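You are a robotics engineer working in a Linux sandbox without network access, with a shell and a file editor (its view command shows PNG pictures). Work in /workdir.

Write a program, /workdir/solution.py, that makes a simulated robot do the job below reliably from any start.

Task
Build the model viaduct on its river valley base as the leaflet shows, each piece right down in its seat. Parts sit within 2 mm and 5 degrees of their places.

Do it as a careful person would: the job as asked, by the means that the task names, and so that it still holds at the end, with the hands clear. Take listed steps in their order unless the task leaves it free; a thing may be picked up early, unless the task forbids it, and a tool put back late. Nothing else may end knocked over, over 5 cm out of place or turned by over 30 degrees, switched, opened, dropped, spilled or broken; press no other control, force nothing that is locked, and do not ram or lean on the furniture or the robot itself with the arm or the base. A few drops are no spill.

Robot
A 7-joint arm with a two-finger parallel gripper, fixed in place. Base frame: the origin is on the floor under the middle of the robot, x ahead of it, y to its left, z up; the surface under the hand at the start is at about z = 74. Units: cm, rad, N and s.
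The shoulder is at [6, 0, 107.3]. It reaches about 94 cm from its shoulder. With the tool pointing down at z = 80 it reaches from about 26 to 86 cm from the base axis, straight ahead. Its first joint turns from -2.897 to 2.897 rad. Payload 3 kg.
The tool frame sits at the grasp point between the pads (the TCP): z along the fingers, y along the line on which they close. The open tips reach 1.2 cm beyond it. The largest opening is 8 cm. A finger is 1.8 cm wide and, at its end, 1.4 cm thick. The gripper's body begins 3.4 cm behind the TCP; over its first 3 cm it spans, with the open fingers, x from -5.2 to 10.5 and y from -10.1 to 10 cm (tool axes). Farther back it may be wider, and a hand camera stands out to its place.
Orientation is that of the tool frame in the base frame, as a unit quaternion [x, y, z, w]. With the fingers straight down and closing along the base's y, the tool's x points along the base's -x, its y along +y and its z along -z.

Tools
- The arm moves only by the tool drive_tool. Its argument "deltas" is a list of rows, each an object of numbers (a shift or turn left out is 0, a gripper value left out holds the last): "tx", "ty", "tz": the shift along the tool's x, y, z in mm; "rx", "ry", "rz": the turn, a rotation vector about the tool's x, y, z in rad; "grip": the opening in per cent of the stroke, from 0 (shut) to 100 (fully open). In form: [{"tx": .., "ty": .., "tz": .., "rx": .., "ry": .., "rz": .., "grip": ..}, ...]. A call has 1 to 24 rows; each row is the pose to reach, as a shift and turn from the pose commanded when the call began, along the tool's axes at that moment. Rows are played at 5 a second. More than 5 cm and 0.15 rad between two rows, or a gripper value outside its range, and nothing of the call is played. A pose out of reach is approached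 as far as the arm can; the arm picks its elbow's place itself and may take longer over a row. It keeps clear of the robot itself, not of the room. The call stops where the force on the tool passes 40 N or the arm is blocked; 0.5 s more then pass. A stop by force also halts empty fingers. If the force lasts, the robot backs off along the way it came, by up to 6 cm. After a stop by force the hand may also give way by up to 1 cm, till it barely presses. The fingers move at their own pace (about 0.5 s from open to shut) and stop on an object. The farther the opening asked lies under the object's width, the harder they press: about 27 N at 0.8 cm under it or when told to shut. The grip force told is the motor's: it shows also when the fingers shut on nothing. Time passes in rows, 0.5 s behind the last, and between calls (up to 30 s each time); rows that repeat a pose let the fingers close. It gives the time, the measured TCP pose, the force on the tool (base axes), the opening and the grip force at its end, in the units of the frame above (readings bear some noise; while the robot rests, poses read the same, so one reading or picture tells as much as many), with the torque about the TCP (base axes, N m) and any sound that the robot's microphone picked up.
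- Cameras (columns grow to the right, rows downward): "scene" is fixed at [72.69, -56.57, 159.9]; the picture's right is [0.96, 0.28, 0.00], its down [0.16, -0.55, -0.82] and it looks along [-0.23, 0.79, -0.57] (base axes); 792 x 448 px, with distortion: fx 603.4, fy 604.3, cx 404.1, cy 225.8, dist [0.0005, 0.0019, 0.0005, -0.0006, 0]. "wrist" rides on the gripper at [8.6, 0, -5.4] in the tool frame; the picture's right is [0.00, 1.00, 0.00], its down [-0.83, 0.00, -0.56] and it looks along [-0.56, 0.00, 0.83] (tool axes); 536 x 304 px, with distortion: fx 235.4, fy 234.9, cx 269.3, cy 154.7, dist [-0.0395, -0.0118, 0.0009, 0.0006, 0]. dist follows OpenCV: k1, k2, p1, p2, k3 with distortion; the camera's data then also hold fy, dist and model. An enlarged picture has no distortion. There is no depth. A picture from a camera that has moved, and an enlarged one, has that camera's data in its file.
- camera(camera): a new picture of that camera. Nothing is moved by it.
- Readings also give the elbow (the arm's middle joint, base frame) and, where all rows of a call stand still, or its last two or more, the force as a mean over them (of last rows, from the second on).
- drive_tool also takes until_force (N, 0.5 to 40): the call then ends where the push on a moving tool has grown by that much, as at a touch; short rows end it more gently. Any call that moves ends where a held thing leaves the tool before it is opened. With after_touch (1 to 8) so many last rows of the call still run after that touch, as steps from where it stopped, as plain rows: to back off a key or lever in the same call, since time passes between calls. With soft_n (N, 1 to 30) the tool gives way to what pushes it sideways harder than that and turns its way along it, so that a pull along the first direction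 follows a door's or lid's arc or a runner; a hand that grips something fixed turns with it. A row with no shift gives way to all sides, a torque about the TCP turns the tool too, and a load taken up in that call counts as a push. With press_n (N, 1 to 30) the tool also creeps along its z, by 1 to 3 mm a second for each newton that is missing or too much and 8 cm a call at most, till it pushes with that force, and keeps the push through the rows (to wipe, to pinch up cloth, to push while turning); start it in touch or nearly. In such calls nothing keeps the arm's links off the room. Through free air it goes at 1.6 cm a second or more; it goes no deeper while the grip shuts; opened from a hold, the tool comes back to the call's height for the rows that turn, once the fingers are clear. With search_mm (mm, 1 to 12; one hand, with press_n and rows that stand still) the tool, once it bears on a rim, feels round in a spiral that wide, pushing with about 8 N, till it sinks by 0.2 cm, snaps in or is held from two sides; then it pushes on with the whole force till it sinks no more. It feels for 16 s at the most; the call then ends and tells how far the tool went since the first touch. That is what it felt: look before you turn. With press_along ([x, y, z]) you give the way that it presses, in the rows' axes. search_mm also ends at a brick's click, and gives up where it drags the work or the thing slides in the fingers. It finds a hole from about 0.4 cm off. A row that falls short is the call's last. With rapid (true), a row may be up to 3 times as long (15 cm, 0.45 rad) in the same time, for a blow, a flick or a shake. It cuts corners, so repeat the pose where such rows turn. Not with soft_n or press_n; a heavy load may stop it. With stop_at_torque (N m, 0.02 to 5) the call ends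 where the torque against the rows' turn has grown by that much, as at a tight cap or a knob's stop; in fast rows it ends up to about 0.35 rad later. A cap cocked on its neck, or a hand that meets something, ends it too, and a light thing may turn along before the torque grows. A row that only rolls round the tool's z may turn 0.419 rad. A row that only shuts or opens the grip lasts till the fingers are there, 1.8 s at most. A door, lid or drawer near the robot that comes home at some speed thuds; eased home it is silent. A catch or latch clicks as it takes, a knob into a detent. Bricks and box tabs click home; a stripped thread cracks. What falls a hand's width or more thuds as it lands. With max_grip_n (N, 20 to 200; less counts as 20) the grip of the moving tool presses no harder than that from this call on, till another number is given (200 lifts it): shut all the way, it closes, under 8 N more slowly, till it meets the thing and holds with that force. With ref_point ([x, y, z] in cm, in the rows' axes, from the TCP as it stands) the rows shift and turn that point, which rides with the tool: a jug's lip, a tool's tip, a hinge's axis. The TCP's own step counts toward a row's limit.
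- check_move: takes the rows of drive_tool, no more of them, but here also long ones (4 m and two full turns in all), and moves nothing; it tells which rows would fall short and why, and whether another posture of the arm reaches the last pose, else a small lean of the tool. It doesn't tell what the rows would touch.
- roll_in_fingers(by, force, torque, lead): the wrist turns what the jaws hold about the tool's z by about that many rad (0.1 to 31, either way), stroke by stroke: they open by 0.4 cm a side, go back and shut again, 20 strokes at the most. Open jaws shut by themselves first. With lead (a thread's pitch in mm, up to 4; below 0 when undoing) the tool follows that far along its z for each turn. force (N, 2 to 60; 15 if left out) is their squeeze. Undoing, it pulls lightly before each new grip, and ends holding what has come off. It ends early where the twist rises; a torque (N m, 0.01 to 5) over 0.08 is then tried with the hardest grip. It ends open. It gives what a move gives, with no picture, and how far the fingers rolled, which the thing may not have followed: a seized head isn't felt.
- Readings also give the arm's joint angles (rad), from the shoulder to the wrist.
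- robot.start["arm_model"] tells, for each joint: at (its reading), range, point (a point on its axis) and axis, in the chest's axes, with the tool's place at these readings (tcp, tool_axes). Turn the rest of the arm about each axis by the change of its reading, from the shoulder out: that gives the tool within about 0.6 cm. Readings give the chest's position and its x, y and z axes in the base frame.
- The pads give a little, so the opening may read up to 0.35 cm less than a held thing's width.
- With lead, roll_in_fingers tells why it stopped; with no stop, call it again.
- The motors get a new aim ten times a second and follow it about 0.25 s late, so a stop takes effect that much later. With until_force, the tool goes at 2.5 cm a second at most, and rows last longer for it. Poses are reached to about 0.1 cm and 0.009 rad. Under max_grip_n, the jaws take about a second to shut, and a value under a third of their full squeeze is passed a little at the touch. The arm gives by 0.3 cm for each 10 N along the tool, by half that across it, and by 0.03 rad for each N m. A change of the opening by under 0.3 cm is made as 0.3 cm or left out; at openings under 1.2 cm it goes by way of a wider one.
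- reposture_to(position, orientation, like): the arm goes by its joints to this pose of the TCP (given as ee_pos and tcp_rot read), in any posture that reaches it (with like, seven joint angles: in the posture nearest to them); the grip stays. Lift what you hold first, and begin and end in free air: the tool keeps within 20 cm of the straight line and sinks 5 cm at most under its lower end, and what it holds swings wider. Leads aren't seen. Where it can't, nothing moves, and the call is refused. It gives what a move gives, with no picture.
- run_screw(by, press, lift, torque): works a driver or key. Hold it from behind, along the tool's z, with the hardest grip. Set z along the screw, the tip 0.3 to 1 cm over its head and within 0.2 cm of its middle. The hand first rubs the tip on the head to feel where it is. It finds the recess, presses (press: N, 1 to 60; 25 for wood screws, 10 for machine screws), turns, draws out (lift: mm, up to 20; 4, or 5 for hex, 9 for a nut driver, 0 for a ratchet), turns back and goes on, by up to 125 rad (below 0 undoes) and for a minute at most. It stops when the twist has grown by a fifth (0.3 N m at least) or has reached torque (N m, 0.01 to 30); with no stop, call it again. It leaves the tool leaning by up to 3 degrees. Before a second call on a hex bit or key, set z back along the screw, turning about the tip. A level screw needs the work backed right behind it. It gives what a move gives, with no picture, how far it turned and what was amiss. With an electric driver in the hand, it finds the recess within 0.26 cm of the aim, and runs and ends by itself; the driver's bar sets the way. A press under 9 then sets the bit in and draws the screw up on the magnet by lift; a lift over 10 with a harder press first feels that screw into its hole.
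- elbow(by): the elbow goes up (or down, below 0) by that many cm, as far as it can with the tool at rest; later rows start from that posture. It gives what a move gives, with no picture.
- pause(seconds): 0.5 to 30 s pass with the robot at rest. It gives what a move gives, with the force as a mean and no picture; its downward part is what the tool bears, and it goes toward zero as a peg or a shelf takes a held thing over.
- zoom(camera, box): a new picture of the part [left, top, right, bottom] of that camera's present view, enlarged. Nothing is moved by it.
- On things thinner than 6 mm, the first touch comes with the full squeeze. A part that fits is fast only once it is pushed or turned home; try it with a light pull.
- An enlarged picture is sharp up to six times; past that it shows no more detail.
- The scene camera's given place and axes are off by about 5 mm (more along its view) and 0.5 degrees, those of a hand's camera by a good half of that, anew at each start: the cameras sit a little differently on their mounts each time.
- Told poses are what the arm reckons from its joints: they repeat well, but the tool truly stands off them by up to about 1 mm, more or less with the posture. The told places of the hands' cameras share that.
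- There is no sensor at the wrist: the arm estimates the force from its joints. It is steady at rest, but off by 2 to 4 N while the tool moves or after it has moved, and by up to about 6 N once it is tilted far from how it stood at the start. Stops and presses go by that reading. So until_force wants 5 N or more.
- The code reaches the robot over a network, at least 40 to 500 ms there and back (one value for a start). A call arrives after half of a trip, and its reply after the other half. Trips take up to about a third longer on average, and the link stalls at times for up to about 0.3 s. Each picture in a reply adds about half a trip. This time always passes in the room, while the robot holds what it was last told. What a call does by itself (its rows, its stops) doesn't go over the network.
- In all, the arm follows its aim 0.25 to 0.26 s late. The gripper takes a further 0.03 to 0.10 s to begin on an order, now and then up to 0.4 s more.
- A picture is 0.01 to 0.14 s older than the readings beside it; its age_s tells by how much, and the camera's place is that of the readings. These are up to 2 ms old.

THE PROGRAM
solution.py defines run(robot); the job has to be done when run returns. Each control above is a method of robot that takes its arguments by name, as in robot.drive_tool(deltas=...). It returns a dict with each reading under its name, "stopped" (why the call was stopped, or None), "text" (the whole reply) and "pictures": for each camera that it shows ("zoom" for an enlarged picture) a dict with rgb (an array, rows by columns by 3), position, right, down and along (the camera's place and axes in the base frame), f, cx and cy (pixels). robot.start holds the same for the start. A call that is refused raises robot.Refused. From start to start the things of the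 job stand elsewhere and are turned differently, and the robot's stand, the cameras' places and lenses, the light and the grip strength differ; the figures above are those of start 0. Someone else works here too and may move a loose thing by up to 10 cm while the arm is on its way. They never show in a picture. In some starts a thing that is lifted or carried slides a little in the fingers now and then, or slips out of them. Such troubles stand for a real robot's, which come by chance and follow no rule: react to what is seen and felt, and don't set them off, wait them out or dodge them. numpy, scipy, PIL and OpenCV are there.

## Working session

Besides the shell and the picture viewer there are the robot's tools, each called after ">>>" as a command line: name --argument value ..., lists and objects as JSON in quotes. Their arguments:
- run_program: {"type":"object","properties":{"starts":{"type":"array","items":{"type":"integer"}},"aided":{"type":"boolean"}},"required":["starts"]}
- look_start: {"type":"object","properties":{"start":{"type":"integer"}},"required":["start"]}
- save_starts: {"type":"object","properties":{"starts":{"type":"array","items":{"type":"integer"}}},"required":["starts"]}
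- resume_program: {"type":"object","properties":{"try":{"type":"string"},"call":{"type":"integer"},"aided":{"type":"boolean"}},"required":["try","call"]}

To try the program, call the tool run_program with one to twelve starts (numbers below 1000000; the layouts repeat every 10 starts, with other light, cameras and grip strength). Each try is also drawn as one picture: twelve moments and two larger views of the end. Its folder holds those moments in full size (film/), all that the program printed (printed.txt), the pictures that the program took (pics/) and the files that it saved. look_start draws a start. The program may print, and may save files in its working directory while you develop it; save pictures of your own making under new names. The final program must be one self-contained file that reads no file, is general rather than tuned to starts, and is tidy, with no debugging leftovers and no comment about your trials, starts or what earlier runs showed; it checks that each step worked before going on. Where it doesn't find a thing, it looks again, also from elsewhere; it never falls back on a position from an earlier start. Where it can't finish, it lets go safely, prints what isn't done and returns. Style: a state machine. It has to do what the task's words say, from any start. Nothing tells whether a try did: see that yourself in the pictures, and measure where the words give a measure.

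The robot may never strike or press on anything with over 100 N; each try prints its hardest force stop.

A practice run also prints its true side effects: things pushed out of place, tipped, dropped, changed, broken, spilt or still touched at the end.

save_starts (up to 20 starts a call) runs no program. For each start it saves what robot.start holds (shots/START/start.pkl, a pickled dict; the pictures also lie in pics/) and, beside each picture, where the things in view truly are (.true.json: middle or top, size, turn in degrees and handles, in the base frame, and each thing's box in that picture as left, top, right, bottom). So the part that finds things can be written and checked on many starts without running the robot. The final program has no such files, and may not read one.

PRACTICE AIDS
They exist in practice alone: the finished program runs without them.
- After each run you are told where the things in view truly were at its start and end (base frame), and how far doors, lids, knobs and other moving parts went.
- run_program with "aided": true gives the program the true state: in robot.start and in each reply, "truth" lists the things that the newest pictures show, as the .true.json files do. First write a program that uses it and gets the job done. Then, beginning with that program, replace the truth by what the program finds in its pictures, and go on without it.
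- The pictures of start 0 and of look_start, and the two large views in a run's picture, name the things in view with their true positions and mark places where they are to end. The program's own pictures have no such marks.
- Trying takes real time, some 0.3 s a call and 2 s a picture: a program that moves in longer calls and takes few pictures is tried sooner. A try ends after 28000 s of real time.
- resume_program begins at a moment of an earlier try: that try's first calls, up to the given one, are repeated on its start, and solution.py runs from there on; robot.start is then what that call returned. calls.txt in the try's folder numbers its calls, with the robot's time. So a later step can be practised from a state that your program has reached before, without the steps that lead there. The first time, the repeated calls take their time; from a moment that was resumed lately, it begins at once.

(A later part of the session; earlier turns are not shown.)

```bash
cd /workdir; cat dev/builder.py
```

```text
# ---------------------------------------------------------------- the state machine

# Where the hand camera looks from, in the base's frame: the point looked at, camera yaw and lean in degrees.
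STATIONS = [(-28, -6, 290, 0), (-14, -6, 345, 12), (0, -10, 270, -15), (14, -6, 195, 0),
            (34, -8, 230, 12), (34, -8, 310, 0)]

# The ways in which a pose may be off, as shifts and turns, the likeliest first.
LYING = np.array([(0.3, 0.3, 0.06, 0.003, 0.003, 0.03), (1.2, 1.2, 0.06, 0.003, 0.003, 0.12),
                  (0.5, 0.5, 0.25, 0.08, 0.08, 0.05)])
PROPPED = np.maximum(LYING, (0, 0, 0.2, 0.03, 0.03, 0))
STANDING = np.array([(0.12, 0.12, 0.08, 0.003, 0.003, 0.005), (0.5, 0.5, 0.08, 0.003, 0.003, 0.02)])
PUSHED_ASIDE = np.vstack([STANDING, (1.8, 1.8, 0.08, 0.003, 0.003, 0.075)])
SEATED = np.array([(0.15, 0.15, 0.2, 0.02, 0.02, 0.02), (0.6, 0.6, 0.8, 0.08, 0.08, 0.08)])
GRIPPED = np.array([(0.08, 0.07, 0.06, 0.012, 0.008, 0.012), (0.3, 0.07, 0.4, 0.012, 0.05, 0.012)])
HELD = np.array([(0.03, 0.05, 0.2, 0.012, 0.008, 0.012), (0.03, 0.05, 0.7, 0.012, 0.008, 0.012),
                 (0.06, 0.05, 0.1, 0.012, 0.06, 0.012), (0.6, 0.07, 1.5, 0.012, 0.12, 0.012)])
SHAKEN = np.vstack([(0.1, 0.05, 0.3, 0.012, 0.05, 0.012), HELD[[0, 3]]])

PUSH = 14.0
# A part's way in between two neighbours: its leading end's shift towards them and height over them, and its tilt.
DIP = [(-0.15, 0.4, 0.045), (-0.3, 0.4, 0.09), (-0.3, 0.1, 0.09), (-0.3, -0.25, 0.09), (-0.3, -0.55, 0.09),
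       (-0.3, -0.55, 0.09), (-0.08, -0.55, 0.09), (0.16, -0.55, 0.09), (0.16, -0.55, 0.09), (0.16, -0.55, 0.06),
       (0.16, -0.55, 0.03), (0.16, -0.55, 0), (0.16, -0.55, 0), (0, -0.8, 0)]
RETRY_SHIFTS = 0.08 * np.array([(0, 0, 0), (0, 0, 0), (0, 1, 0), (0, -1, 0), (1, 0, 0), (-1, 0, 0)])


class Builder:
    """Each state is a method that does one thing, checks it and returns the state that follows."""

    def __init__(self, robot):
        self.arm = Arm(robot)
        self.cameras = Cameras(robot, self.arm)
        self.bench = Bench(self.arm)
        self.job, self.carrying = None, False
        self.last_seen, self.searches = {}, 0
        self.surveyed = self.door_known = False
        self.setbacks, self.fresh_starts = Counter(), Counter()

    def run(self):
        state = self.find_base
        while state:
            state = self.advance(state)

    def advance(self, state):
        try:
            return state()
        except self.arm.robot.Refused as refusal:
            print(f"The robot refused: {refusal}")
            return None if state == self.give_up else self.start_afresh

    def setback(self, reason, limit, state):
        """Goes on with a state, unless the same thing has gone wrong too often for the present step."""
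        key = reason, len(self.bench.built)
        self.setbacks[key] += 1
        print(f"After {len(self.bench.built)} pieces: {reason}.")
        return state if self.setbacks[key] <= limit else self.start_afresh

    def lose(self, part, reason, where=None):
        """Forgets a part, so that it is looked for round its last place or another point."""
        self.bench.loose.remove(part)
        self.last_seen[part.kind] = part.middle if where is None else where.copy()
        self.carrying, self.searches = False, 0
        self.door_known &= part.kind is not HUT
        return self.setback(f"the {part.kind.name} {reason}", 5, self.seek)

    def slipped_out(self):
        return self.lose(self.job.part, "slipped out", self.arm.tool[:3, 3])

    # ---- moving

    def outline(self, tool):
        """Points on the hand and on what it carries, with the tool at a pose."""
        points = [PALM_SKIN, finger_skin(self.arm.gap)]
        if self.carrying:
            points.append(apply(self.job.held, self.job.part.kind.skin))
        return apply(tool, np.vstack(points))

    def above(self, tool, margin):
        obstacles = self.bench.others(self.job.part if self.carrying else None)
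        return raised(tool, max(0.0, self.bench.headroom(self.outline(tool), obstacles, margin)))

    def rise_to(self, height):
        """Lifts the empty hand to at least a height over the table, and opens it."""
        arm = self.arm
        arm.move(arm.within_reach(raised(arm.aim, max(0.0, TABLE + height - arm.aim[2, 3]))))
        arm.set_opening(STROKE)

    def travel(self, goal, opening=None):
        """Goes to a pose over everything in between, and by a wider way if cut short.

        The empty hand stays high, since things may have been moved; a load is lifted no higher than it has to be."""
        arm = self.arm
        for margin, spare in ((2.5, 0.7), (6.0, 4.0)):
            way = arm.way(arm.aim, goal, lambda place: self.above(place, margin)[2, 3], 0.7 * self.carrying, spare)
            if arm.follow(way, opening):
                return True
            if self.carrying and self.dropped():
                break
        return False

    def target(self):
        job = self.job
        return job.goal if job.step is None else self.bench.base.pose @ job.goal

    def hover(self, height, aside=0.0):
        """The tool pose that holds the part over its goal, shifted along the viaduct by `aside`."""
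        shift = (aside, 0, height) + RETRY_SHIFTS[self.job.part.tries % len(RETRY_SHIFTS)]
        return pose(self.bench.base.pose[:3, :3] @ shift) @ self.target() @ inverse(self.job.held)

    def height_left(self):
        return (self.arm.tool @ self.job.held - self.target())[2, 3]

    def dropped(self):
        return not self.arm.holds(self.job.grip.width)

    # ---- looking

    def pictures_of(self, points):
        return [self.cameras.look("wrist"), self.cameras.look("wrist", points)]

    def tour(self, tools):
        """Pictures of the hand camera from some poses, taken in the handier order."""
        if offset(tools[-1], self.arm.tool) < offset(tools[0], self.arm.tool):
            tools = tools[::-1]
        views = []
        for tool in tools:
            self.travel(self.above(tool, 2.5))
            views.append(self.cameras.look("wrist"))
        return views

    def close_look(self, points, camera_yaw):
        """Pictures of some points, slantwise from one side."""
        views = self.tour([self.cameras.aimed(points.mean(axis=0), camera_yaw, 0.2, 6)])
        return views + [self.cameras.look("wrist", points)]

    def refit_part(self, views, part, frame=None, scale=1.0):
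        level = part.level
        frame = flat_pose(*part.middle, yaw_of(part.pose)) if frame is None else frame
        found = refit(views, [part], self.bench.things, frame, (LYING if level else PROPPED) * scale, 0.35)
        if found and not (level and part.level):
            self.bench.bed(part)
        return found

    def refit_model(self, views, frame, priors=STANDING):
        return refit(views, self.bench.model, self.bench.things, frame, priors)

    def calibrate(self, views):
        self.cameras.correct("wrist", calibrate(views, self.bench.things, self.cameras.correction["wrist"]))

    # ---- taking stock

    def find_base(self):
        arm, bench = self.arm, self.bench
        spots = spots_in(flat_pose(*arm.shoulder[:2], TABLE), 176, 176, 1.5)
        spots = spots[np.abs(np.linalg.norm(spots[:, :2] - arm.shoulder[:2], axis=1) - 60) < 28]
        for camera in ("scene", "wrist"):
            places = upright_at("table", spots, all_yaws(BASE))
            for base in search([self.cameras.look(camera)], BASE, [], places, least=0.35):
                reverse = bench.built and base.pose[:3, 0] @ bench.base.pose[:3, 0] < 0
                bench.base = base
                bench.lay_flat(base.pose @ HALF_TURN if reverse else base.pose)
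                return self.survey
        return self.setback("the base is not to be seen", 4, self.look_round)

    def look_round(self):
        """Swings the hand aside, high over the table, which gives both cameras a new view."""
        arm, tries = self.arm, sum(self.setbacks.values())
        self.rise_to(36)
        bearing = np.arctan2(*(arm.aim[:2, 3] - arm.shoulder[:2])[::-1]) + 0.35 * tries * (-1) ** tries
        place = np.r_[arm.shoulder[:2] + 48 * np.array([np.cos(bearing), np.sin(bearing)]), TABLE + 36]
        arm.move(pose(place, tool_axes(bearing + np.pi)))
        return self.find_base

    def survey(self):
        """Finds the base exactly, then the trays and the pieces on them."""
        bench, height = self.bench, 24 + 3 * self.fresh_starts[len(self.bench.built)]
        if self.fresh_starts[len(bench.built)]:
            self.rise_to(34)
            self.arm.unwind()
        self.rise_to(height)
        bench.trays, bench.loose = [], []
        origin = bench.base.pose
        views = self.tour([self.cameras.aimed(apply(origin, (x, y, 0)), yaw_of(origin) + np.radians(yaw),
                                              np.radians(lean), height) for x, y, yaw, lean in STATIONS])
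        locate(views, bench.model, [], origin, STANDING[0] * (7, 7, 3, 1, 1, 5))
        bench.lay_flat(bench.base.pose)
        self.calibrate(views)
        if not self.refit_model(views, origin):
            self.cameras.correction["wrist"] = np.eye(4)
            return self.setback("the base is not to be seen", 4, self.look_round)
        if not bench.built and turn_to_fit(views, Part(BASE, bench.base.pose), [], 0.05):
            bench.lay_flat(bench.base.pose @ HALF_TURN)
            return self.setback("the base's front is in doubt", 2, self.survey)
        spots = spots_in(bench.base.pose @ flat_pose(0, -8, 0), 110, 50, 1.5)
        for tray_kind, kinds in TRAYS.items():
            best, places = [], upright_at("table", spots, all_yaws(tray_kind))
            guesses = search(views, tray_kind, bench.things, places, 3, least=0.2)
            for tray, end in product(guesses, tray_kind.ends):
                best = max(best, self.search_tray(views, Part(tray_kind, tray.pose @ end)), key=len)
                if len(best) > sum(map(bench.missing, kinds)):
                    break
            if best:
                bench.trays.append(best[0])
                bench.loose += best[1:]
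                spots = spots[best[0].distance(spots, 6.0) > 5]
        self.calibrate(views)
        self.surveyed, self.door_known, self.searches = True, False, 0
        return self.select

    def search_tray(self, views, tray):
        """The tray, followed by the pieces that stand square on it."""
        found = [tray]
        for kind in filter(self.bench.missing, TRAYS[tray.kind]):
            if kind is PARAPET:
                spots = apply(tray.pose, [(x, y, TRAY) for x, y in HOLDERS])
            else:
                spots = spots_in(raised(tray.pose, TRAY), *tray.shape.high[:2] * 2, kind.grain)
            places = upright_at("wood", spots, yaw_of(tray.pose) + np.arange(2 if kind.reversible else 4) * np.pi / 2)
            found += search(views, kind, self.bench.things + found, places, self.bench.missing(kind))
        return found

    def seek(self):
        """Looks for missing pieces, in whatever way they lie, in widening circles and from new sides."""
        arm, bench, step = self.arm, self.bench, self.bench.next_step
        kind = next(filter(bench.missing, PIECES))
        home = (bench.tray_of(kind) or bench.base).middle
        last = self.last_seen.get(kind, home)
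        circles = [(last, 14, 21), (last, 22, 24), (home, 22, 24), (bench.base.middle, 32, 29)]
        middle, radius, height = circles[self.searches]
        middle = np.r_[middle[:2], TABLE + 1]
        inward = np.arctan2(*(arm.shoulder - middle)[1::-1])
        sides = (-55, 45, 135) if self.searches % 2 == 0 else (-80, 0, 90, 165)
        self.rise_to(height)
        views = self.tour([self.cameras.aimed(middle, inward + np.radians(side), 0.0, height) for side in sides])
        for part in list(bench.loose):
            near = np.linalg.norm((part.middle - middle)[:2]) < radius
            if near and showing(views, part, bench.things) > 20 and not self.refit_part(views, part):
                bench.loose.remove(part)
                self.last_seen[part.kind] = part.middle
        part = self.try_place(views, LEAFLET[step][0], bench.seat(step))
        if part and offset(part.pose, bench.seat(step), part.shape.hull) < 0.25:
            bench.enter(part, step)
        if self.job:
            self.try_place(views, self.job.part.kind, self.job.origin)
        for kind in filter(bench.missing, PIECES):
            places = bench.places_to_fall(kind, middle, radius)
            for part in search(views, kind, bench.things, places, bench.missing(kind), tilt=0.05):
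                bench.bed(part)
                bench.loose.append(part)
        self.searches += 1
        return self.select

    def try_place(self, views, kind, place):
        """Looks for a missing piece at a likely place. Gives the piece, or None."""
        bench, guess = self.bench, Part(kind, place)
        if bench.missing(kind) and refit(views, [guess], bench.things, place, SEATED, SEEN):
            if not guess.overlaps(bench.loose):
                bench.loose.append(guess)
                return guess
        return None

    def look_at_door(self):
        """Tells the hut's front from its back."""
        hut = next(part for part in self.bench.loose if part.kind is HUT)
        if apply(inverse(hut.pose), self.arm.shoulder)[1] < 0:
            hut.pose = hut.pose @ HALF_TURN
        views = self.close_look(hut.corners, yaw_of(hut.pose) + np.pi / 2)
        if not self.refit_part(views, hut):
            return self.lose(hut, "is not where it was")
        door, wall = brightness(views[-1], apply(hut.pose @ HALF_TURN, DOOR_AND_WALL))
        if door > wall + 0.3:
            hut.pose = hut.pose @ HALF_TURN
        self.door_known = True
        return self.select

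    # ---- taking a piece

    def select(self):
        bench, step = self.bench, self.bench.next_step
        if not self.surveyed:
            if self.fresh_starts[len(bench.built)] > 2:
                return self.give_up
            return self.survey if bench.base else self.find_base
        if step is None:
            return self.last_look
        if self.searches < 4 and any(map(bench.missing, PIECES)):
            return self.seek
        kind = LEAFLET[step][0]
        if kind is HUT and not self.door_known and any(part.lie == 0 for part in bench.loose):
            return self.look_at_door
        self.job = bench.plan(step)
        if not self.job:
            return self.setback(f"no {kind.name} can be taken", 0, self.select)
        return self.look_at_end if self.job.part.kind is TRACK else self.approach

    def look_at_end(self):
        """Finds where the long track lies lengthwise."""
        part = self.job.part
        tool = pose(part.middle, (part.pose @ self.job.grip.tool)[:3, :3])
        views = self.tour([self.above(raised(tool @ pose((17, 0, 0)), 7.8), 2.5)])
        end = pose(apply(tool, (19, 0, 0)), part.pose[:3, :3])
        if not self.refit_part(views, part, end, (3, 1, 1, 1, 0.3, 0.3)):
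< truncated lines 305-330 >
....slide(UP * 0.2)
            arm.set_opening(0)
            if not self.dropped():
                # The jaws centre and square the part, so only a miss within their plane remains.
                miss = pose_twist(inverse(arm.tool) @ aim) * (1, 0, 1, 0, 1, 0)
                job.gripped = job.held = twist_pose(miss) @ inverse(job.grip.tool)
                self.carrying = True
                self.measure_held([self.cameras.look("wrist", part.corners)], GRIPPED)
                return self.pull_tray if job.tow else self.carry
            arm.set_opening(job.taking)
        arm.move(self.above(arm.aim, 1.8), 1.5)
        part.failed_grips[job.grip] += 1
        return self.setback(f"the {part.kind.name} could not be gripped", 4, self.select)

    def pull_tray(self):
        """Draws a tray back from the viaduct by the parapet in the jaws, which is still in its holder."""
        arm, job, start = self.arm, self.job, self.arm.tool
        arm.slide(-2.0 * self.bench.base.pose[:3, 1], 0.3, until_force=10)
        for body in job.tow:
            body.pose = pose((arm.tool - start)[:3, 3] * (1, 1, 0)) @ body.pose
        job.origin, self.bench.pulled = job.part.pose, True
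        return self.carry

    def carry(self):
        arm, stopover = self.arm, self.job.step is None
        arrived = arm.slide(UP * 1.5, 0.7) and self.travel(self.above(self.hover(0), 3.0 if stopover else 1.0))
        if self.dropped():
            return self.slipped_out()
        if not arrived:
            return self.setback("the way is blocked", 2, self.carry)
        return self.set_down if stopover else self.align

    def measure_held(self, views, priors=HELD):
        arm, job = self.arm, self.job
        job.part.pose = arm.tool @ job.gripped
        found = refit(views, [job.part], self.bench.things, arm.tool, priors, 0.35)
        job.held = inverse(arm.tool) @ job.part.pose
        if priors is not HELD or offset(job.held, job.gripped) > 0.2:
            job.gripped = job.held
        return found

    # ---- putting it down

    def over_goal(self, height, aside):
        """The pose that, without any turn, brings the part over its goal; with `aside` None only to the height."""
        arm, held = self.arm, self.job.held
        shift = (self.hover(height, aside or 0) @ held - arm.tool @ held)[:3, 3] * (UP if aside is None else 1)
        return pose(arm.tool[:3, 3] + shift, arm.aim[:3, :3])

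    def lower(self, height, aside, step, force, touching=True):
        """Sets the part over its goal, then goes straight down to a height."""
        arm, goal = self.arm, self.over_goal(height, aside)
        over = raised(goal, (arm.aim - goal)[2, 3] - 0.15)
        return arm.follow([over] + arm.path(over, goal, step), None, touching, until_force=force)

    def set_down(self):
        """Stands the part on a tray."""
        job = self.job
        if self.measure_held([self.cameras.look("wrist")]):
            self.arm.move(self.above(self.hover(0), 1.0), 0.5, until_force=8)
        self.lower(0.3, 0, 0.6, 8) and self.lower(-0.8, None, 0.15, 6)
        if self.dropped():
            return self.slipped_out()
        if self.height_left() > 1.5:
            self.bench.no_room.append(Part(job.part.kind, self.target()))
            return self.setback(f"the {job.part.kind.name} cannot be set down", 3, self.put_back)
        job.part.pose = self.target()
        job.part.stopovers += 1
        self.last_seen[job.part.kind] = job.part.middle
        return self.shift_grip if job.part.kind is PARAPET and job.part.lie == 0 else self.release

    def shift_grip(self):
        """A parapet would topple off its tongue, so the fingers stay close round it on their way to the next grip."""
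        bench, job = self.bench, self.job
        alike = [grip for grip in PARAPET.grips if grip.tool[:3, 1] @ job.grip.tool[:3, 1] > 0]
        onward = bench.to_seat([job.part], bench.next_step, alike)
        if not onward:
            return self.release
        self.arm.set_opening(job.grip.width + 0.6)
        self.job, self.carrying = onward, False
        return self.grasp

    def measure(self):
        """Finds the held part and the model in the same pictures, so that the camera's errors cancel."""
        arm, job = self.arm, self.job
        job.part.pose = arm.tool @ job.held
        views = self.pictures_of(np.vstack([job.part.corners, apply(self.target(), job.part.shape.hull)]))
        return self.refit_model(views, self.target()) & self.measure_held(views)

    def straighten(self, height, aside):
        """Corrects the hand till the part hangs true over its goal."""
        arm, job = self.arm, self.job
        for _ in range(6):
            aim = self.hover(height, aside)
            askew = pose(job.part.pose[:3, 3], self.target()[:3, :3])
            if (offset(aim @ job.held, job.part.pose, job.part.shape.hull, 2) < 0.3
                    and offset(askew, job.part.pose, job.part.shape.hull) < 0.2
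                    and offset(askew, job.part.pose, job.part.kind.foot, 2) < 0.055 + job.part.shape.radius / 300):
                break
            if not arm.nudge(aim, self.bench.base.pose[:3, 0]):
                return False
            self.measure()
        return True

    def descend(self, height, aside):
        """Lowers the part freely to a height and straightens it there. False if it has met something."""
        job, before = self.job, self.job.gripped
        if not self.lower(height, aside, 0.45, 9, touching=False):
            return False
        self.measure()
        pushed_up = job.part.corners - apply(self.arm.tool @ before, job.part.shape.hull)
        return (job.gripped is before or pushed_up[:, 2].max() < 0) and self.straighten(height, 0)

    def feel(self, height):
        """Lowers the part just into a narrow place, and feels for the way in if it comes to bear on the rim."""
        self.lower(height, 0, 0.25, 10)
        if self.height_left() > height + 0.15 and not self.dropped():
            self.arm.feel_down()
        return self.height_left() < height + 0.15

    def align(self):
        """Brings the part down to just over the first narrow place: a gap between two neighbours, or its seat."""
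        bench, job = self.bench, self.job
        bench.lay_flat(bench.base.pose)
        if not self.measure():
            return self.look_again("is not to be seen over its seat")
        sides, top = bench.neighbours(job.step)
        between, aside = len(sides) == 2, -0.2 * sum(sides)
        if (self.straighten(job.part.pose[2, 3] - self.target()[2, 3], aside)
                and self.descend(top + 0.4 if between else job.part.kind.entry + 0.6, aside)):
            return self.pass_between if between else self.insert
        return self.back_off

    def pass_between(self):
        """One end of the part dips in between its neighbours with room to spare and is brought up against one of
        them. The other end then has all the play to itself."""
        arm, job = self.arm, self.job
        top = self.bench.neighbours(job.step)[1]
        level, ways = self.over_goal(top, 0), []
        for side in SIDES:
            edge = pose(self.target()[:3, 3], self.bench.base.pose[:3, :3]) @ pose((side * SPAN / 2, 0, top))
            ways.append([edge @ twist_pose(np.array([side * along, 0, height, 0, side * tilt, 0]))
                         @ inverse(edge) @ level for along, height, tilt in DIP])
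        way = max(ways, key=lambda poses: min(arm.posture(place)[0] for place in poses))
        passed = arm.follow(way, touching=True, until_force=10) and self.descend(job.part.kind.entry + 0.5, None)
        return self.insert if passed else self.back_off

    def insert(self):
        """Pushes the part home. A parapet would turn in the fingers on the rim, so it is always felt in first."""
        job = self.job
        if self.height_left() < 0.2:
            self.lower(-0.8, None, 0.2, PUSH)
        elif job.part.kind is not PARAPET and job.part.tries % 2 == 0:
            self.lower(-0.8, 0, 0.2, PUSH)
        elif self.feel(job.part.kind.entry - 0.35):
            self.lower(-0.8, None, 0.2, PUSH)
        return self.release if self.height_left() < 0.2 or self.dropped() else self.back_off

    def back_off(self):
        self.arm.move(self.above(self.arm.aim, 3.0), 1.0)
        self.job.part.tries += 1
        return self.look_again("does not go down into its seat")

    def look_again(self, reason):
        if self.dropped():
            return self.slipped_out()
        return self.setback(f"the {self.job.part.kind.name} {reason}", 5, self.look_aside)

    def look_aside(self):
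        """Looks at the model and the held part from in front of the viaduct.

        A part that no longer sits in the fingers as it was taken is set down and taken anew."""
        job = self.job
        self.travel(raised(pose(-7 * self.bench.base.pose[:3, 1]) @ self.arm.aim, 1))
        if self.dropped():
            return self.slipped_out()
        job.part.pose = self.arm.tool @ job.held
        views = self.pictures_of(job.part.corners)
        self.refit_model(views, self.target(), PUSHED_ASIDE)
        if self.measure_held(views, SHAKEN) and offset(job.held, inverse(job.grip.tool)) < 0.15:
            return self.carry
        return self.put_back

    def put_back(self):
        job = self.job
        job.part.pose = job.origin
        back = self.bench.placing(job.part, [(0, job.grip, job.taking)], job.part.lie, [job.grip])
        job.step, job.goal = None, back.goal if back else job.origin
        return self.carry

    def unhook(self):
        """A part that has slid may be caught in a pad by a ledge. With the jaws ajar, the hand sinks to where it
        took hold, and more firmly if it is held up."""
        arm, job = self.arm, self.job
        taken = arm.tool @ job.held @ job.grip.tool
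        for beyond, force in ((0.0, 12), (0.6, 22), (1.2, 30)):
            if (arm.tool - taken)[2, 3] > 0.25:
                arm.set_opening(job.grip.width + 0.55)
                arm.slide(UP * ((taken - arm.aim)[2, 3] - beyond), 0.15, touching=True, until_force=force)

    def release(self):
        arm, job = self.arm, self.job
        job.part.pose = self.target()
        self.unhook()
        arm.set_opening(job.leaving)
        self.carrying = False
        over = self.above(arm.aim, 1.8)
        aside = pose(-4 * self.bench.base.pose[:3, 1] * (job.part.kind is PARAPET and job.step is not None)) @ over
        arm.follow(arm.path(arm.aim, over, 1.5) + arm.path(over, self.above(aside, 1.8), 2.5))
        return self.verify

    # ---- checking

    def seat_gap(self, views, part, step, patch):
        """How far a patch of a part is beside or over its place in the model; infinite if it is not to be seen."""
        bench = self.bench
        bench.lay_flat(bench.base.pose)
        part.pose = bench.seat(step)
        self.refit_model(views, part.pose @ pose(patch.mean(axis=0)))
        part.pose = bench.seat(step)
        if not refit(views, [part], bench.things, part.pose @ pose(patch.mean(axis=0)), SEATED, 0.35):
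            return np.inf
        shifts = apply(part.pose, patch) - apply(bench.seat(step), patch)
        return np.linalg.norm(np.maximum(shifts, (-np.inf, -np.inf, 0)), axis=1).max()

    def check_seat(self, part, step, views):
        """Enters a part as built if it sits in its seat, looking again from elsewhere while in doubt.

        Gives None in that case, else the state that mends it. The long track is checked at each end."""
        skin, front = part.kind.skin, yaw_of(self.bench.base.pose) - np.pi / 2
        patches = [skin[skin[:, 2] > skin[:, 2].max() - 7]]
        if part.kind is TRACK:
            patches, views = [skin[skin[:, 0] * side > 10] for side in SIDES], None
        for patch in patches:
            points, gaps = apply(self.bench.seat(step), patch), []
            for look in chain([views] if views else [], (self.close_look(points, front + by) for by in (0, 0.7))):
                gaps.append((self.seat_gap(look, part, step, patch), part.pose))
                if gaps[-1][0] < 0.25:
                    break
            else:
                for _, part.pose in cheapest_first(gaps)[:1]:
                    return self.setback(f"the {part.kind.name} is not seated", 3, self.select)
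                return self.lose(part, "has left its seat")
        self.bench.enter(part, step)
        return None

    def verify(self):
        job, part = self.job, self.job.part
        views = None if part.kind is TRACK and job.step else self.pictures_of(part.corners)
        there = not views or self.refit_part(views, part)
        if not there and self.came_along():
            return self.setback(f"the {part.kind.name} clings to the hand", 3, self.carry)
        if job.step is not None:
            return self.check_seat(part, job.step, views) or self.select
        return self.select if there else self.lose(part, "has moved")

    def came_along(self):
        """Shuts the jaws to feel whether the part has clung to a finger. If so, it is held again."""
        self.arm.set_opening(0)
        self.carrying = not self.dropped()
        if not self.carrying:
            self.arm.set_opening(self.job.leaving)
        return self.carrying

    def last_look(self):
        """Makes sure that the pieces which nothing holds down are still in their seats."""
        bench = self.bench
        for x in (-SPAN, 0, SPAN):
            steps = [step for step, (kind, seat) in enumerate(LEAFLET) if kind is PARAPET and seat[0, 3] == x]
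            views = self.close_look(np.vstack([bench.built[step].corners for step in steps]),
                                    yaw_of(bench.base.pose) - np.pi / 2)
            for step in steps:
                bench.loose.append(bench.built.pop(step))
                mend = self.check_seat(bench.loose[-1], step, views)
                if mend:
                    return mend
        self.rise_to(30)
        print("The viaduct is built.")
        return None

    # ---- when all else fails

    def start_afresh(self):
        """Puts down what the hand holds, and has stock taken anew."""
        done = len(self.bench.built)
        self.fresh_starts[done] += 1
        self.setbacks.clear()
        self.surveyed = False
        if not self.carrying:
            return self.select
        return self.put_back if self.fresh_starts[done] <= 3 else self.give_up

    def give_up(self):
        undone = Counter(kind.name for step, (kind, _) in enumerate(LEAFLET) if step not in self.bench.built)
        print("Not done:", ", ".join(f"{count} x {name}" for name, count in undone.items()))
        if self.carrying:
            self.arm.slide(UP * (TABLE - self.arm.aim[2, 3]), 0.4, until_force=8)
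            self.arm.set_opening(self.job.taking)
        self.rise_to(30)
        return None


def run(robot):
    Builder(robot).run()
```

```bash
cd /workdir; ls runs | tail -20; sed -n 300,335p dev/builder.py
```

```text
043_start121
043_start122
043_start123
044_start118
045_start118
046_start118
047_start124
047_start125
048_start100
048_start101
048_start102
048_start103
048_start104
048_start105
048_start106
048_start107
048_start108
048_start109
048_start110
048_start111
        part = self.job.part
        tool = pose(part.middle, (part.pose @ self.job.grip.tool)[:3, :3])
        views = self.tour([self.above(raised(tool @ pose((17, 0, 0)), 7.8), 2.5)])
        end = pose(apply(tool, (19, 0, 0)), part.pose[:3, :3])
        if not self.refit_part(views, part, end, (3, 1, 1, 1, 0.3, 0.3)):
            return self.lose(part, "is not where it was")
        return self.approach

    def approach(self):
        """Hovers over the part and looks whether it lies where, and which way round, it is thought to."""
        job, part = self.job, self.job.part
        aim = part.in_jaws(job.grip) @ job.grip.tool
        if not self.travel(self.above(aim, 1.8), job.taking):
            return self.setback("the way is blocked", 2, self.select)
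        views = [self.cameras.look("wrist", part.corners, 2.0)]
        if not self.refit_part(views, part):
            return self.lose(part, "is not where it was")
        if part.kind is ABUTMENT:
            turn_to_fit(views, part, self.bench.things, 0.08)
        if offset(part.in_jaws(job.grip) @ job.grip.tool, aim) > 0.6:
            return self.setback("the part keeps moving", 5, self.select)
        return self.grasp

    def grasp(self):
        arm, job, part = self.arm, self.job, self.job.part
        aim = part.in_jaws(job.grip) @ job.grip.tool
        over = raised(aim, arm.aim[2, 3] - aim[2, 3] - 0.5)
        arm.follow(arm.path(arm.aim, over, 0.5) + arm.path(over, aim, 0.65), until_force=8)
        if offset(arm.tool, aim) < 0.35:
            if arm.stopped:
                arm.slide(UP * 0.2)
            arm.set_opening(0)
            if not self.dropped():
                # The jaws centre and square the part, so only a miss within their plane remains.
                miss = pose_twist(inverse(arm.tool) @ aim) * (1, 0, 1, 0, 1, 0)
                job.gripped = job.held = twist_pose(miss) @ inverse(job.grip.tool)
```

```bash
cd /workdir; cat dev/arm.py
```

```text
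# ---------------------------------------------------------------- the robot

FINGER = Shape([(block(0, 0.72, 1.85, 1.44, -0.95, 1.2), "rubber"),
                (loft((0, 1.0, 2.0, 1.1, -0.9), (0, 1.95, 2.1, 1.4, -3.4)), "metal")])
PALM = Shape([
    (block(0, 0, 4.2, 20.2, -10.5, -3.4), "metal"), (block(-4.1, 0, 2.2, 3.0, -8.2, -4.1), "rubber"),
    (apply(pose((8.6, 0, -5.4), turn((0, -0.6, 0))), block(0, 0, 2.4, 2.4, -2.5, 0)), "rubber"),
    (loft((5.0, 0, 6.0, 1.0, -9.6), (8.5, 0, 1.5, 1.0, -6.5)), "rubber"),
    (extrude([(4.8 * np.cos(a), 4.8 * np.sin(a)) for a in np.arange(8) * np.pi / 4], 2, -27, -10.5), "metal"),
])
FINGER_SKIN, PALM_SKIN = FINGER.skin(0.35), PALM.skin(0.9)
PAD = np.array([(x, 0, z) for x in np.linspace(-0.85, 0.85, 18) for z in np.linspace(-0.9, 1.15, 21)])
PAD_AREA, STROKE = 3.9, 8.0


def finger_poses(gap):
    return [flat_pose(0, gap / 2, 0), flat_pose(0, -gap / 2, 0, np.pi)]


def finger_skin(gap):
    return np.vstack([apply(place, FINGER_SKIN) for place in finger_poses(gap)])


def raised(place, height):
    return pose(UP * height) @ place


def sinking(tool, width):
    """By how much a hand that is open round a width comes too near to level ground at height zero."""
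    return max(room - apply(tool, points)[:, 2].min()
               for room, points in ((0.15, finger_skin(width + 1.8)), (0.75, PALM_SKIN)))


def drawn_clear(kind, tool, width):
    """A tool pose, drawn back just so far that the hand is off a part."""
    part = Body(kind.shape, np.eye(4))
    for _ in range(20):
        lack = max(room - part.distance(apply(tool, points), 0.5).min()
                   for room, points in ((0.05, finger_skin(width + 0.35)), (0.35, PALM_SKIN)))
        if lack <= 0:
            break
        tool = tool @ pose(-UP * (lack + 0.03))
    return tool


def clasp(kind, box, axis, tool):
    """The grip near a tool pose that serves in the most lies with the hand off the part and the ground, or None."""
    low, high = box.min(axis=0), box.max(axis=0)
    width = high[axis] - low[axis]
    hands = {number: lie @ tool for number, lie in enumerate(kind.lies)}
    backs = {number: max(0.0, sinking(hand, width) / -hand[2, 2]) for number, hand in hands.items()
             if hand[2, 2] < -0.55 and abs(hand[2, 1]) < 0.2}
    for back in sorted(set(backs.values()), reverse=True):
        drawn = drawn_clear(kind, tool @ pose(-UP * back), width)
        pad = apply(drawn, PAD)
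        area = PAD_AREA * np.mean(((pad > low) & (pad < high)).all(axis=1))
        if area > min(0.8, 0.36 * (high - low).min() ** 2):
            lies = [number for number in backs if backs[number] <= np.linalg.norm((drawn - tool)[:3, 3]) + 0.01]
            cost = 1 / np.sqrt(area) + np.linalg.norm(drawn[:3, 3] - kind.shape.centroid) / 3
            return Grip(drawn, width, cost + 3 * min(1 + hands[number][2, 2] for number in lies), lies)
    return None


@lru_cache(maxsize=None)
def all_round(kind):
    """Grips from all sides of a part. Those that serve in two lies can turn it from one to the other."""
    grips = []
    angles = np.radians(np.add.outer((0, 90, 180, 270), (0, 20, 35, 40, 50, 55, 70))).ravel()
    for axis, box in kind.clasps:
        middle, size = box.mean(axis=0), np.ptp(box, axis=0)
        spans = (size / 2 - 0.7).clip(0.35 * (size.max() < 3)) * (np.arange(3) != axis)
        sites = product(*(np.unique(np.linspace(-span, span, 5 if span > 3 else 3)) for span in spans))
        for site, side, angle in product(sites, SIDES, angles):
            closing = side * np.eye(3)[axis]
            along = turn(closing * angle) @ np.eye(3)[axis - 1]
            tool = pose(middle + site, np.column_stack([np.cross(closing, along), closing, along]))
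            grips.append(clasp(kind, box, axis, tool))
    return sorted(filter(None, grips), key=lambda grip: grip.cost)


def stopover_plans(kind, lie):
    """Yields (grips, next lie, grips to go on with) for a part in some lie, first what brings it nearest to upright."""
    easiest = sorted(kind.grips, key=lambda grip: grip.cost)[:2]
    if lie == 0:
        yield kind.grips, 0, easiest
    grips, turns = all_round(kind), [0] + [np.inf] * (len(kind.lies) - 1)
    for grip in grips * 3:
        for number in grip.lies:
            turns[number] = min(turns[number], 1 + min(turns[other] for other in grip.lies))
    for goal in np.argsort(turns):
        if turns[goal] < turns[lie] or goal == lie:
            onward = {tuple(grip.tool[:3, :3].round(1).flat): grip for grip in grips[::-1]
                      if goal in grip.lies and min(turns[other] for other in grip.lies) < turns[goal]}
            yield [grip for grip in grips if {lie, goal} <= grip.lies], goal, list(onward.values()) if goal else easiest


class Arm:
    """Straight moves of the tool, and what the arm can reach. `tool` is the measured pose, `aim` the commanded."""

    WRIST_RANGE = np.radians((-190, 102))

    def __init__(self, robot):
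        self.robot = robot
        model = robot.start["arm_model"]
        points, tcp, axis = np.array(model["point"]), np.array(model["tcp"]), np.array(model["axis"][6])
        self.shoulder = points[0] + robot.start["chest position"]
        self.links = np.linalg.norm(points[3] - points[0]), np.linalg.norm(points[4] - points[3])
        self.hand_length = (tcp - points[4]) @ axis
        self.wrist_offset = np.linalg.norm(np.cross(tcp - points[4], axis))
        self.note(robot.start)
        self.aim = self.tool

    def note(self, reply):
        self.tool = pose(reply["ee_pos"], Rotation.from_quat(reply["tcp_rot"]).as_matrix())
        self.gap, self.squeeze = reply["finger_gap"], reply["gripper_force"]
        self.stopped = reply["stopped"]

    def wrist(self, tool):
        inward = unit(apply(inverse(tool), self.shoulder) * (1, 1, 0))
        return apply(tool, inward * self.wrist_offset - UP * self.hand_length)

    def posture(self, tool):
        """The reach that is left at a tool pose, and about how far the last joint is turned there."""
        x, y, z = apply(inverse(tool), self.shoulder) + UP * self.hand_length
        spare = sum(self.links) - np.hypot(np.hypot(x, y) - self.wrist_offset, z)
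        return spare, (-np.arctan2(y, x) + 1.25 * np.pi) % (2 * np.pi) - 1.25 * np.pi

    def forearm_room(self, tool, points):
        """How far points are from the wrist and the forearm, taken to run straight to the shoulder."""
        wrist = self.wrist(tool)
        along = unit(self.shoulder - wrist)
        nearest = wrist + np.outer(((points - wrist) @ along).clip(0), along)
        return np.linalg.norm(points - nearest, axis=1).min() - 7.0

    def bend(self, tool):
        """About how far the hand is bent down from the line of the forearm, with the elbow up."""
        (upper, fore), line = self.links, self.wrist(tool) - self.shoulder
        distance = np.linalg.norm(line)
        corner = np.arccos(np.clip((fore ** 2 + distance ** 2 - upper ** 2) / (2 * fore * distance), -1, 1))
        forearm = np.arcsin(line[2] / distance) - corner - 0.21
        return forearm - np.arctan2(tool[2, 2], tool[:2, 2] @ unit(line[:2]))

    def strain(self, tool):
        """A cost for working at a tool pose and just over it; infinite where the arm cannot."""
        spare, wrist = self.posture(tool)
        spare = min(spare, self.posture(raised(tool, 5))[0])
        if not (0.7 < spare < 48 and tool[2, 2] < -0.55 and self.WRIST_RANGE[0] < wrist < self.WRIST_RANGE[1]):
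            return np.inf
        bend = self.bend(tool)
        cramp = 1.5 * max(0.0, 2.5 - spare) + 4 * max(0.0, 0.7 + tool[2, 2]) + 6 * max(0.0, 0.25 - bend)
        return cramp + 0.25 * wrist ** 2 if bend > -0.3 and self.wrist(tool)[2] > TABLE + 9.5 else np.inf

    def within_reach(self, tool, spare=0.7):
        """The pose itself or, if that is too far out, one drawn towards the shoulder."""
        tool = tool.copy()
        for _ in range(4):
            tool[:2, 3] += unit((self.shoulder - tool[:3, 3])[:2]) * max(0.0, spare - self.posture(tool)[0])
        return tool

    def path(self, start, goal, step):
        """Poses from start to goal, eased at both ends, that turn the way the last joint allows."""
        bearings = [np.arctan2(*(end[:2, 3] - self.shoulder[:2])[::-1]) for end in (start, goal)]
        swing = (bearings[1] - bearings[0] + np.pi) % (2 * np.pi) - np.pi
        swing -= self.posture(goal)[1] - self.posture(start)[1]
        rest = turn_vector(start[:3, :3].T @ turn(-UP * swing) @ goal[:3, :3])
        direct = turn_vector(start[:3, :3].T @ goal[:3, :3])
        if np.linalg.norm(direct) < 1.0:
            swing, rest = 0.0, direct
        shift = goal[:3, 3] - start[:3, 3]
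        count = int(1.3 * max(np.linalg.norm(shift) / step, (abs(swing) + np.linalg.norm(rest)) / 0.13)) + 1
        shares = np.arange(1, count + 1) / count
        shares -= 0.3 * np.sin(2 * np.pi * shares) / (2 * np.pi)
        return [pose(start[:3, 3] + share * shift, turn(UP * swing * share) @ start[:3, :3] @ turn(rest * share))
                for share in shares]

    def way(self, start, goal, clear, slope, spare):
        """A fast path that rises and sinks once, at a slope, so as to keep over the height that `clear` asks of each
        pose. It gives way inwards where it would leave the arm's reach."""
        for step in (4.5, 3.8, 2.8, 1.6):
            path = [start] + self.path(start, goal, step)
            needed, rows = grey_dilation([clear(place) for place in path], 3), np.arange(len(path))
            needed = np.minimum(np.maximum.accumulate(needed), np.maximum.accumulate(needed[::-1])[::-1])
            heights = (needed - slope * step * np.abs(rows[:, None] - rows)).max(axis=1)
            path = [self.within_reach(raised(place, height - place[2, 3]), spare)
                    for place, height in zip(path, heights)]
            if np.linalg.norm(np.diff(path, axis=0)[:, :3, 3], axis=1).max() < 4.8:
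                break
        return self.path(start, path[0], 3.0) + path[1:] + self.path(path[-1], goal, 3.0)

    def follow(self, poses, opening=None, touching=False, **options):
        """Drives through poses. False if the move was cut short."""
        for first in range(0, len(poses), 24):
            rows = []
            for place in poses[first:first + 24]:
                twist = pose_twist(inverse(self.aim) @ place) * (10, 10, 10, 1, 1, 1)
                rows.append(dict(zip(("tx", "ty", "tz", "rx", "ry", "rz"), twist.tolist())))
                if opening is not None:
                    rows[-1]["grip"] = float(np.clip(100 * opening / STROKE, 0, 100))
            self.note(self.robot.drive_tool(deltas=rows, **options))
            if self.stopped or offset(self.tool, place) > 1.0:
                self.aim = self.tool
                return False
            # Single landings scatter, so only a part of each miss is taken to be the arm's bias.
            self.aim = place if touching else place @ twist_pose(0.4 * pose_twist(inverse(place) @ self.tool))
        return True

    def move(self, goal, step=3.0, opening=None, **options):
        return self.follow(self.path(self.aim, goal, step), opening, **options)

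    def slide(self, shift, step=3.0, **options):
        """Moves without touching the orientation, which the arm keeps better than it finds it."""
        return self.move(pose(shift) @ self.aim, step, **options)

    def nudge(self, goal, axis):
        """A fine correction. The arm skips or rounds up tiny steps, so it goes by way of a small roll about an axis."""
        detour = pose(goal[:3, 3] + UP * 0.25, turn(axis * 0.03) @ goal[:3, :3])
        return self.follow(self.path(self.aim, detour, 0.5) + [goal], until_force=8)

    def feel_down(self):
        """Presses straight down. On a rim, the hand feels round in a small spiral till what it holds drops in."""
        self.follow([self.aim] * 2, press_n=10, search_mm=3, press_along=(-self.aim[2, :3]).tolist())
        self.aim = self.tool

    def unwind(self):
        """Goes back to the posture the arm began in, in case a joint has run up against its limit."""
        start = self.robot.start
        self.note(self.robot.reposture_to(position=list(start["ee_pos"]), orientation=list(start["tcp_rot"]),
                                          like=list(start["joint angles"])))
        self.aim = self.tool

    def set_opening(self, opening):
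        self.follow([self.aim] * 2, opening, touching=True)

    def holds(self, width):
        return width - 0.4 < self.gap < width + 0.3 and self.squeeze > 5


def camera_pose(picture):
    axes = np.column_stack([picture["right"], picture["down"], picture["along"]])
    return pose(picture["position"], Rotation.from_matrix(axes).as_matrix())


class Cameras:
    """Takes undistorted, enlarged pictures, with the cameras' poses corrected as far as they are known."""

    def __init__(self, robot, arm):
        self.robot, self.arm = robot, arm
        self.frames = {name: View(picture["rgb"], picture["f"], (picture["cx"], picture["cy"]), camera_pose(picture))
                       for name, picture in robot.start["pictures"].items()}
        self.mount = inverse(arm.tool) @ self.frames["wrist"].pose
        self.correction = {"wrist": np.eye(4), "scene": np.eye(4)}

    def correct(self, camera, motion):
        self.correction[camera] = self.correction[camera] @ motion

    def look(self, camera, points=None, largest=3.0):
        """The camera's whole view, or that part of it which holds some points."""
        frame = self.frames[camera]
        if camera == "wrist":
            frame.pose = self.arm.tool @ self.mount
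        size = np.array([frame.width, frame.height], float)
        middle, half = size / 2, size / 2
        if points is not None:
            pixels = frame.project(points).clip(0, size)
            low, high = pixels.min(axis=0), pixels.max(axis=0)
            half = size / 2 * np.clip(((high - low + 24) / size).max(), 1 / largest, 1)
            middle = np.clip((low + high) / 2, half, size - half)
        picture = self.robot.zoom(camera=camera, box=np.r_[middle - half, middle + half].tolist())["pictures"]["zoom"]
        told = camera_pose(picture)
        view = View(picture["rgb"], picture["f"], (picture["cx"] - 0.5, picture["cy"] - 0.5),
                    told @ self.correction[camera])
        if camera == "wrist":
            self.arm.tool = told @ inverse(self.mount)
        view.screens = [Body(FINGER, self.arm.tool @ place) for place in finger_poses(self.arm.gap)]
        return view

    def aimed(self, target, camera_yaw, lean, height):
        """The tool pose, at a height over a point, from which the hand camera looks at that point."""
        tool = pose(rotation=tool_axes(camera_yaw, lean))
        camera = tool @ self.mount
        tool[:3, 3] = target - camera[:3, 3] + camera[:3, 2] * (height + camera[2, 3]) / camera[2, 2]
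        return self.arm.within_reach(tool, 2.0)
```

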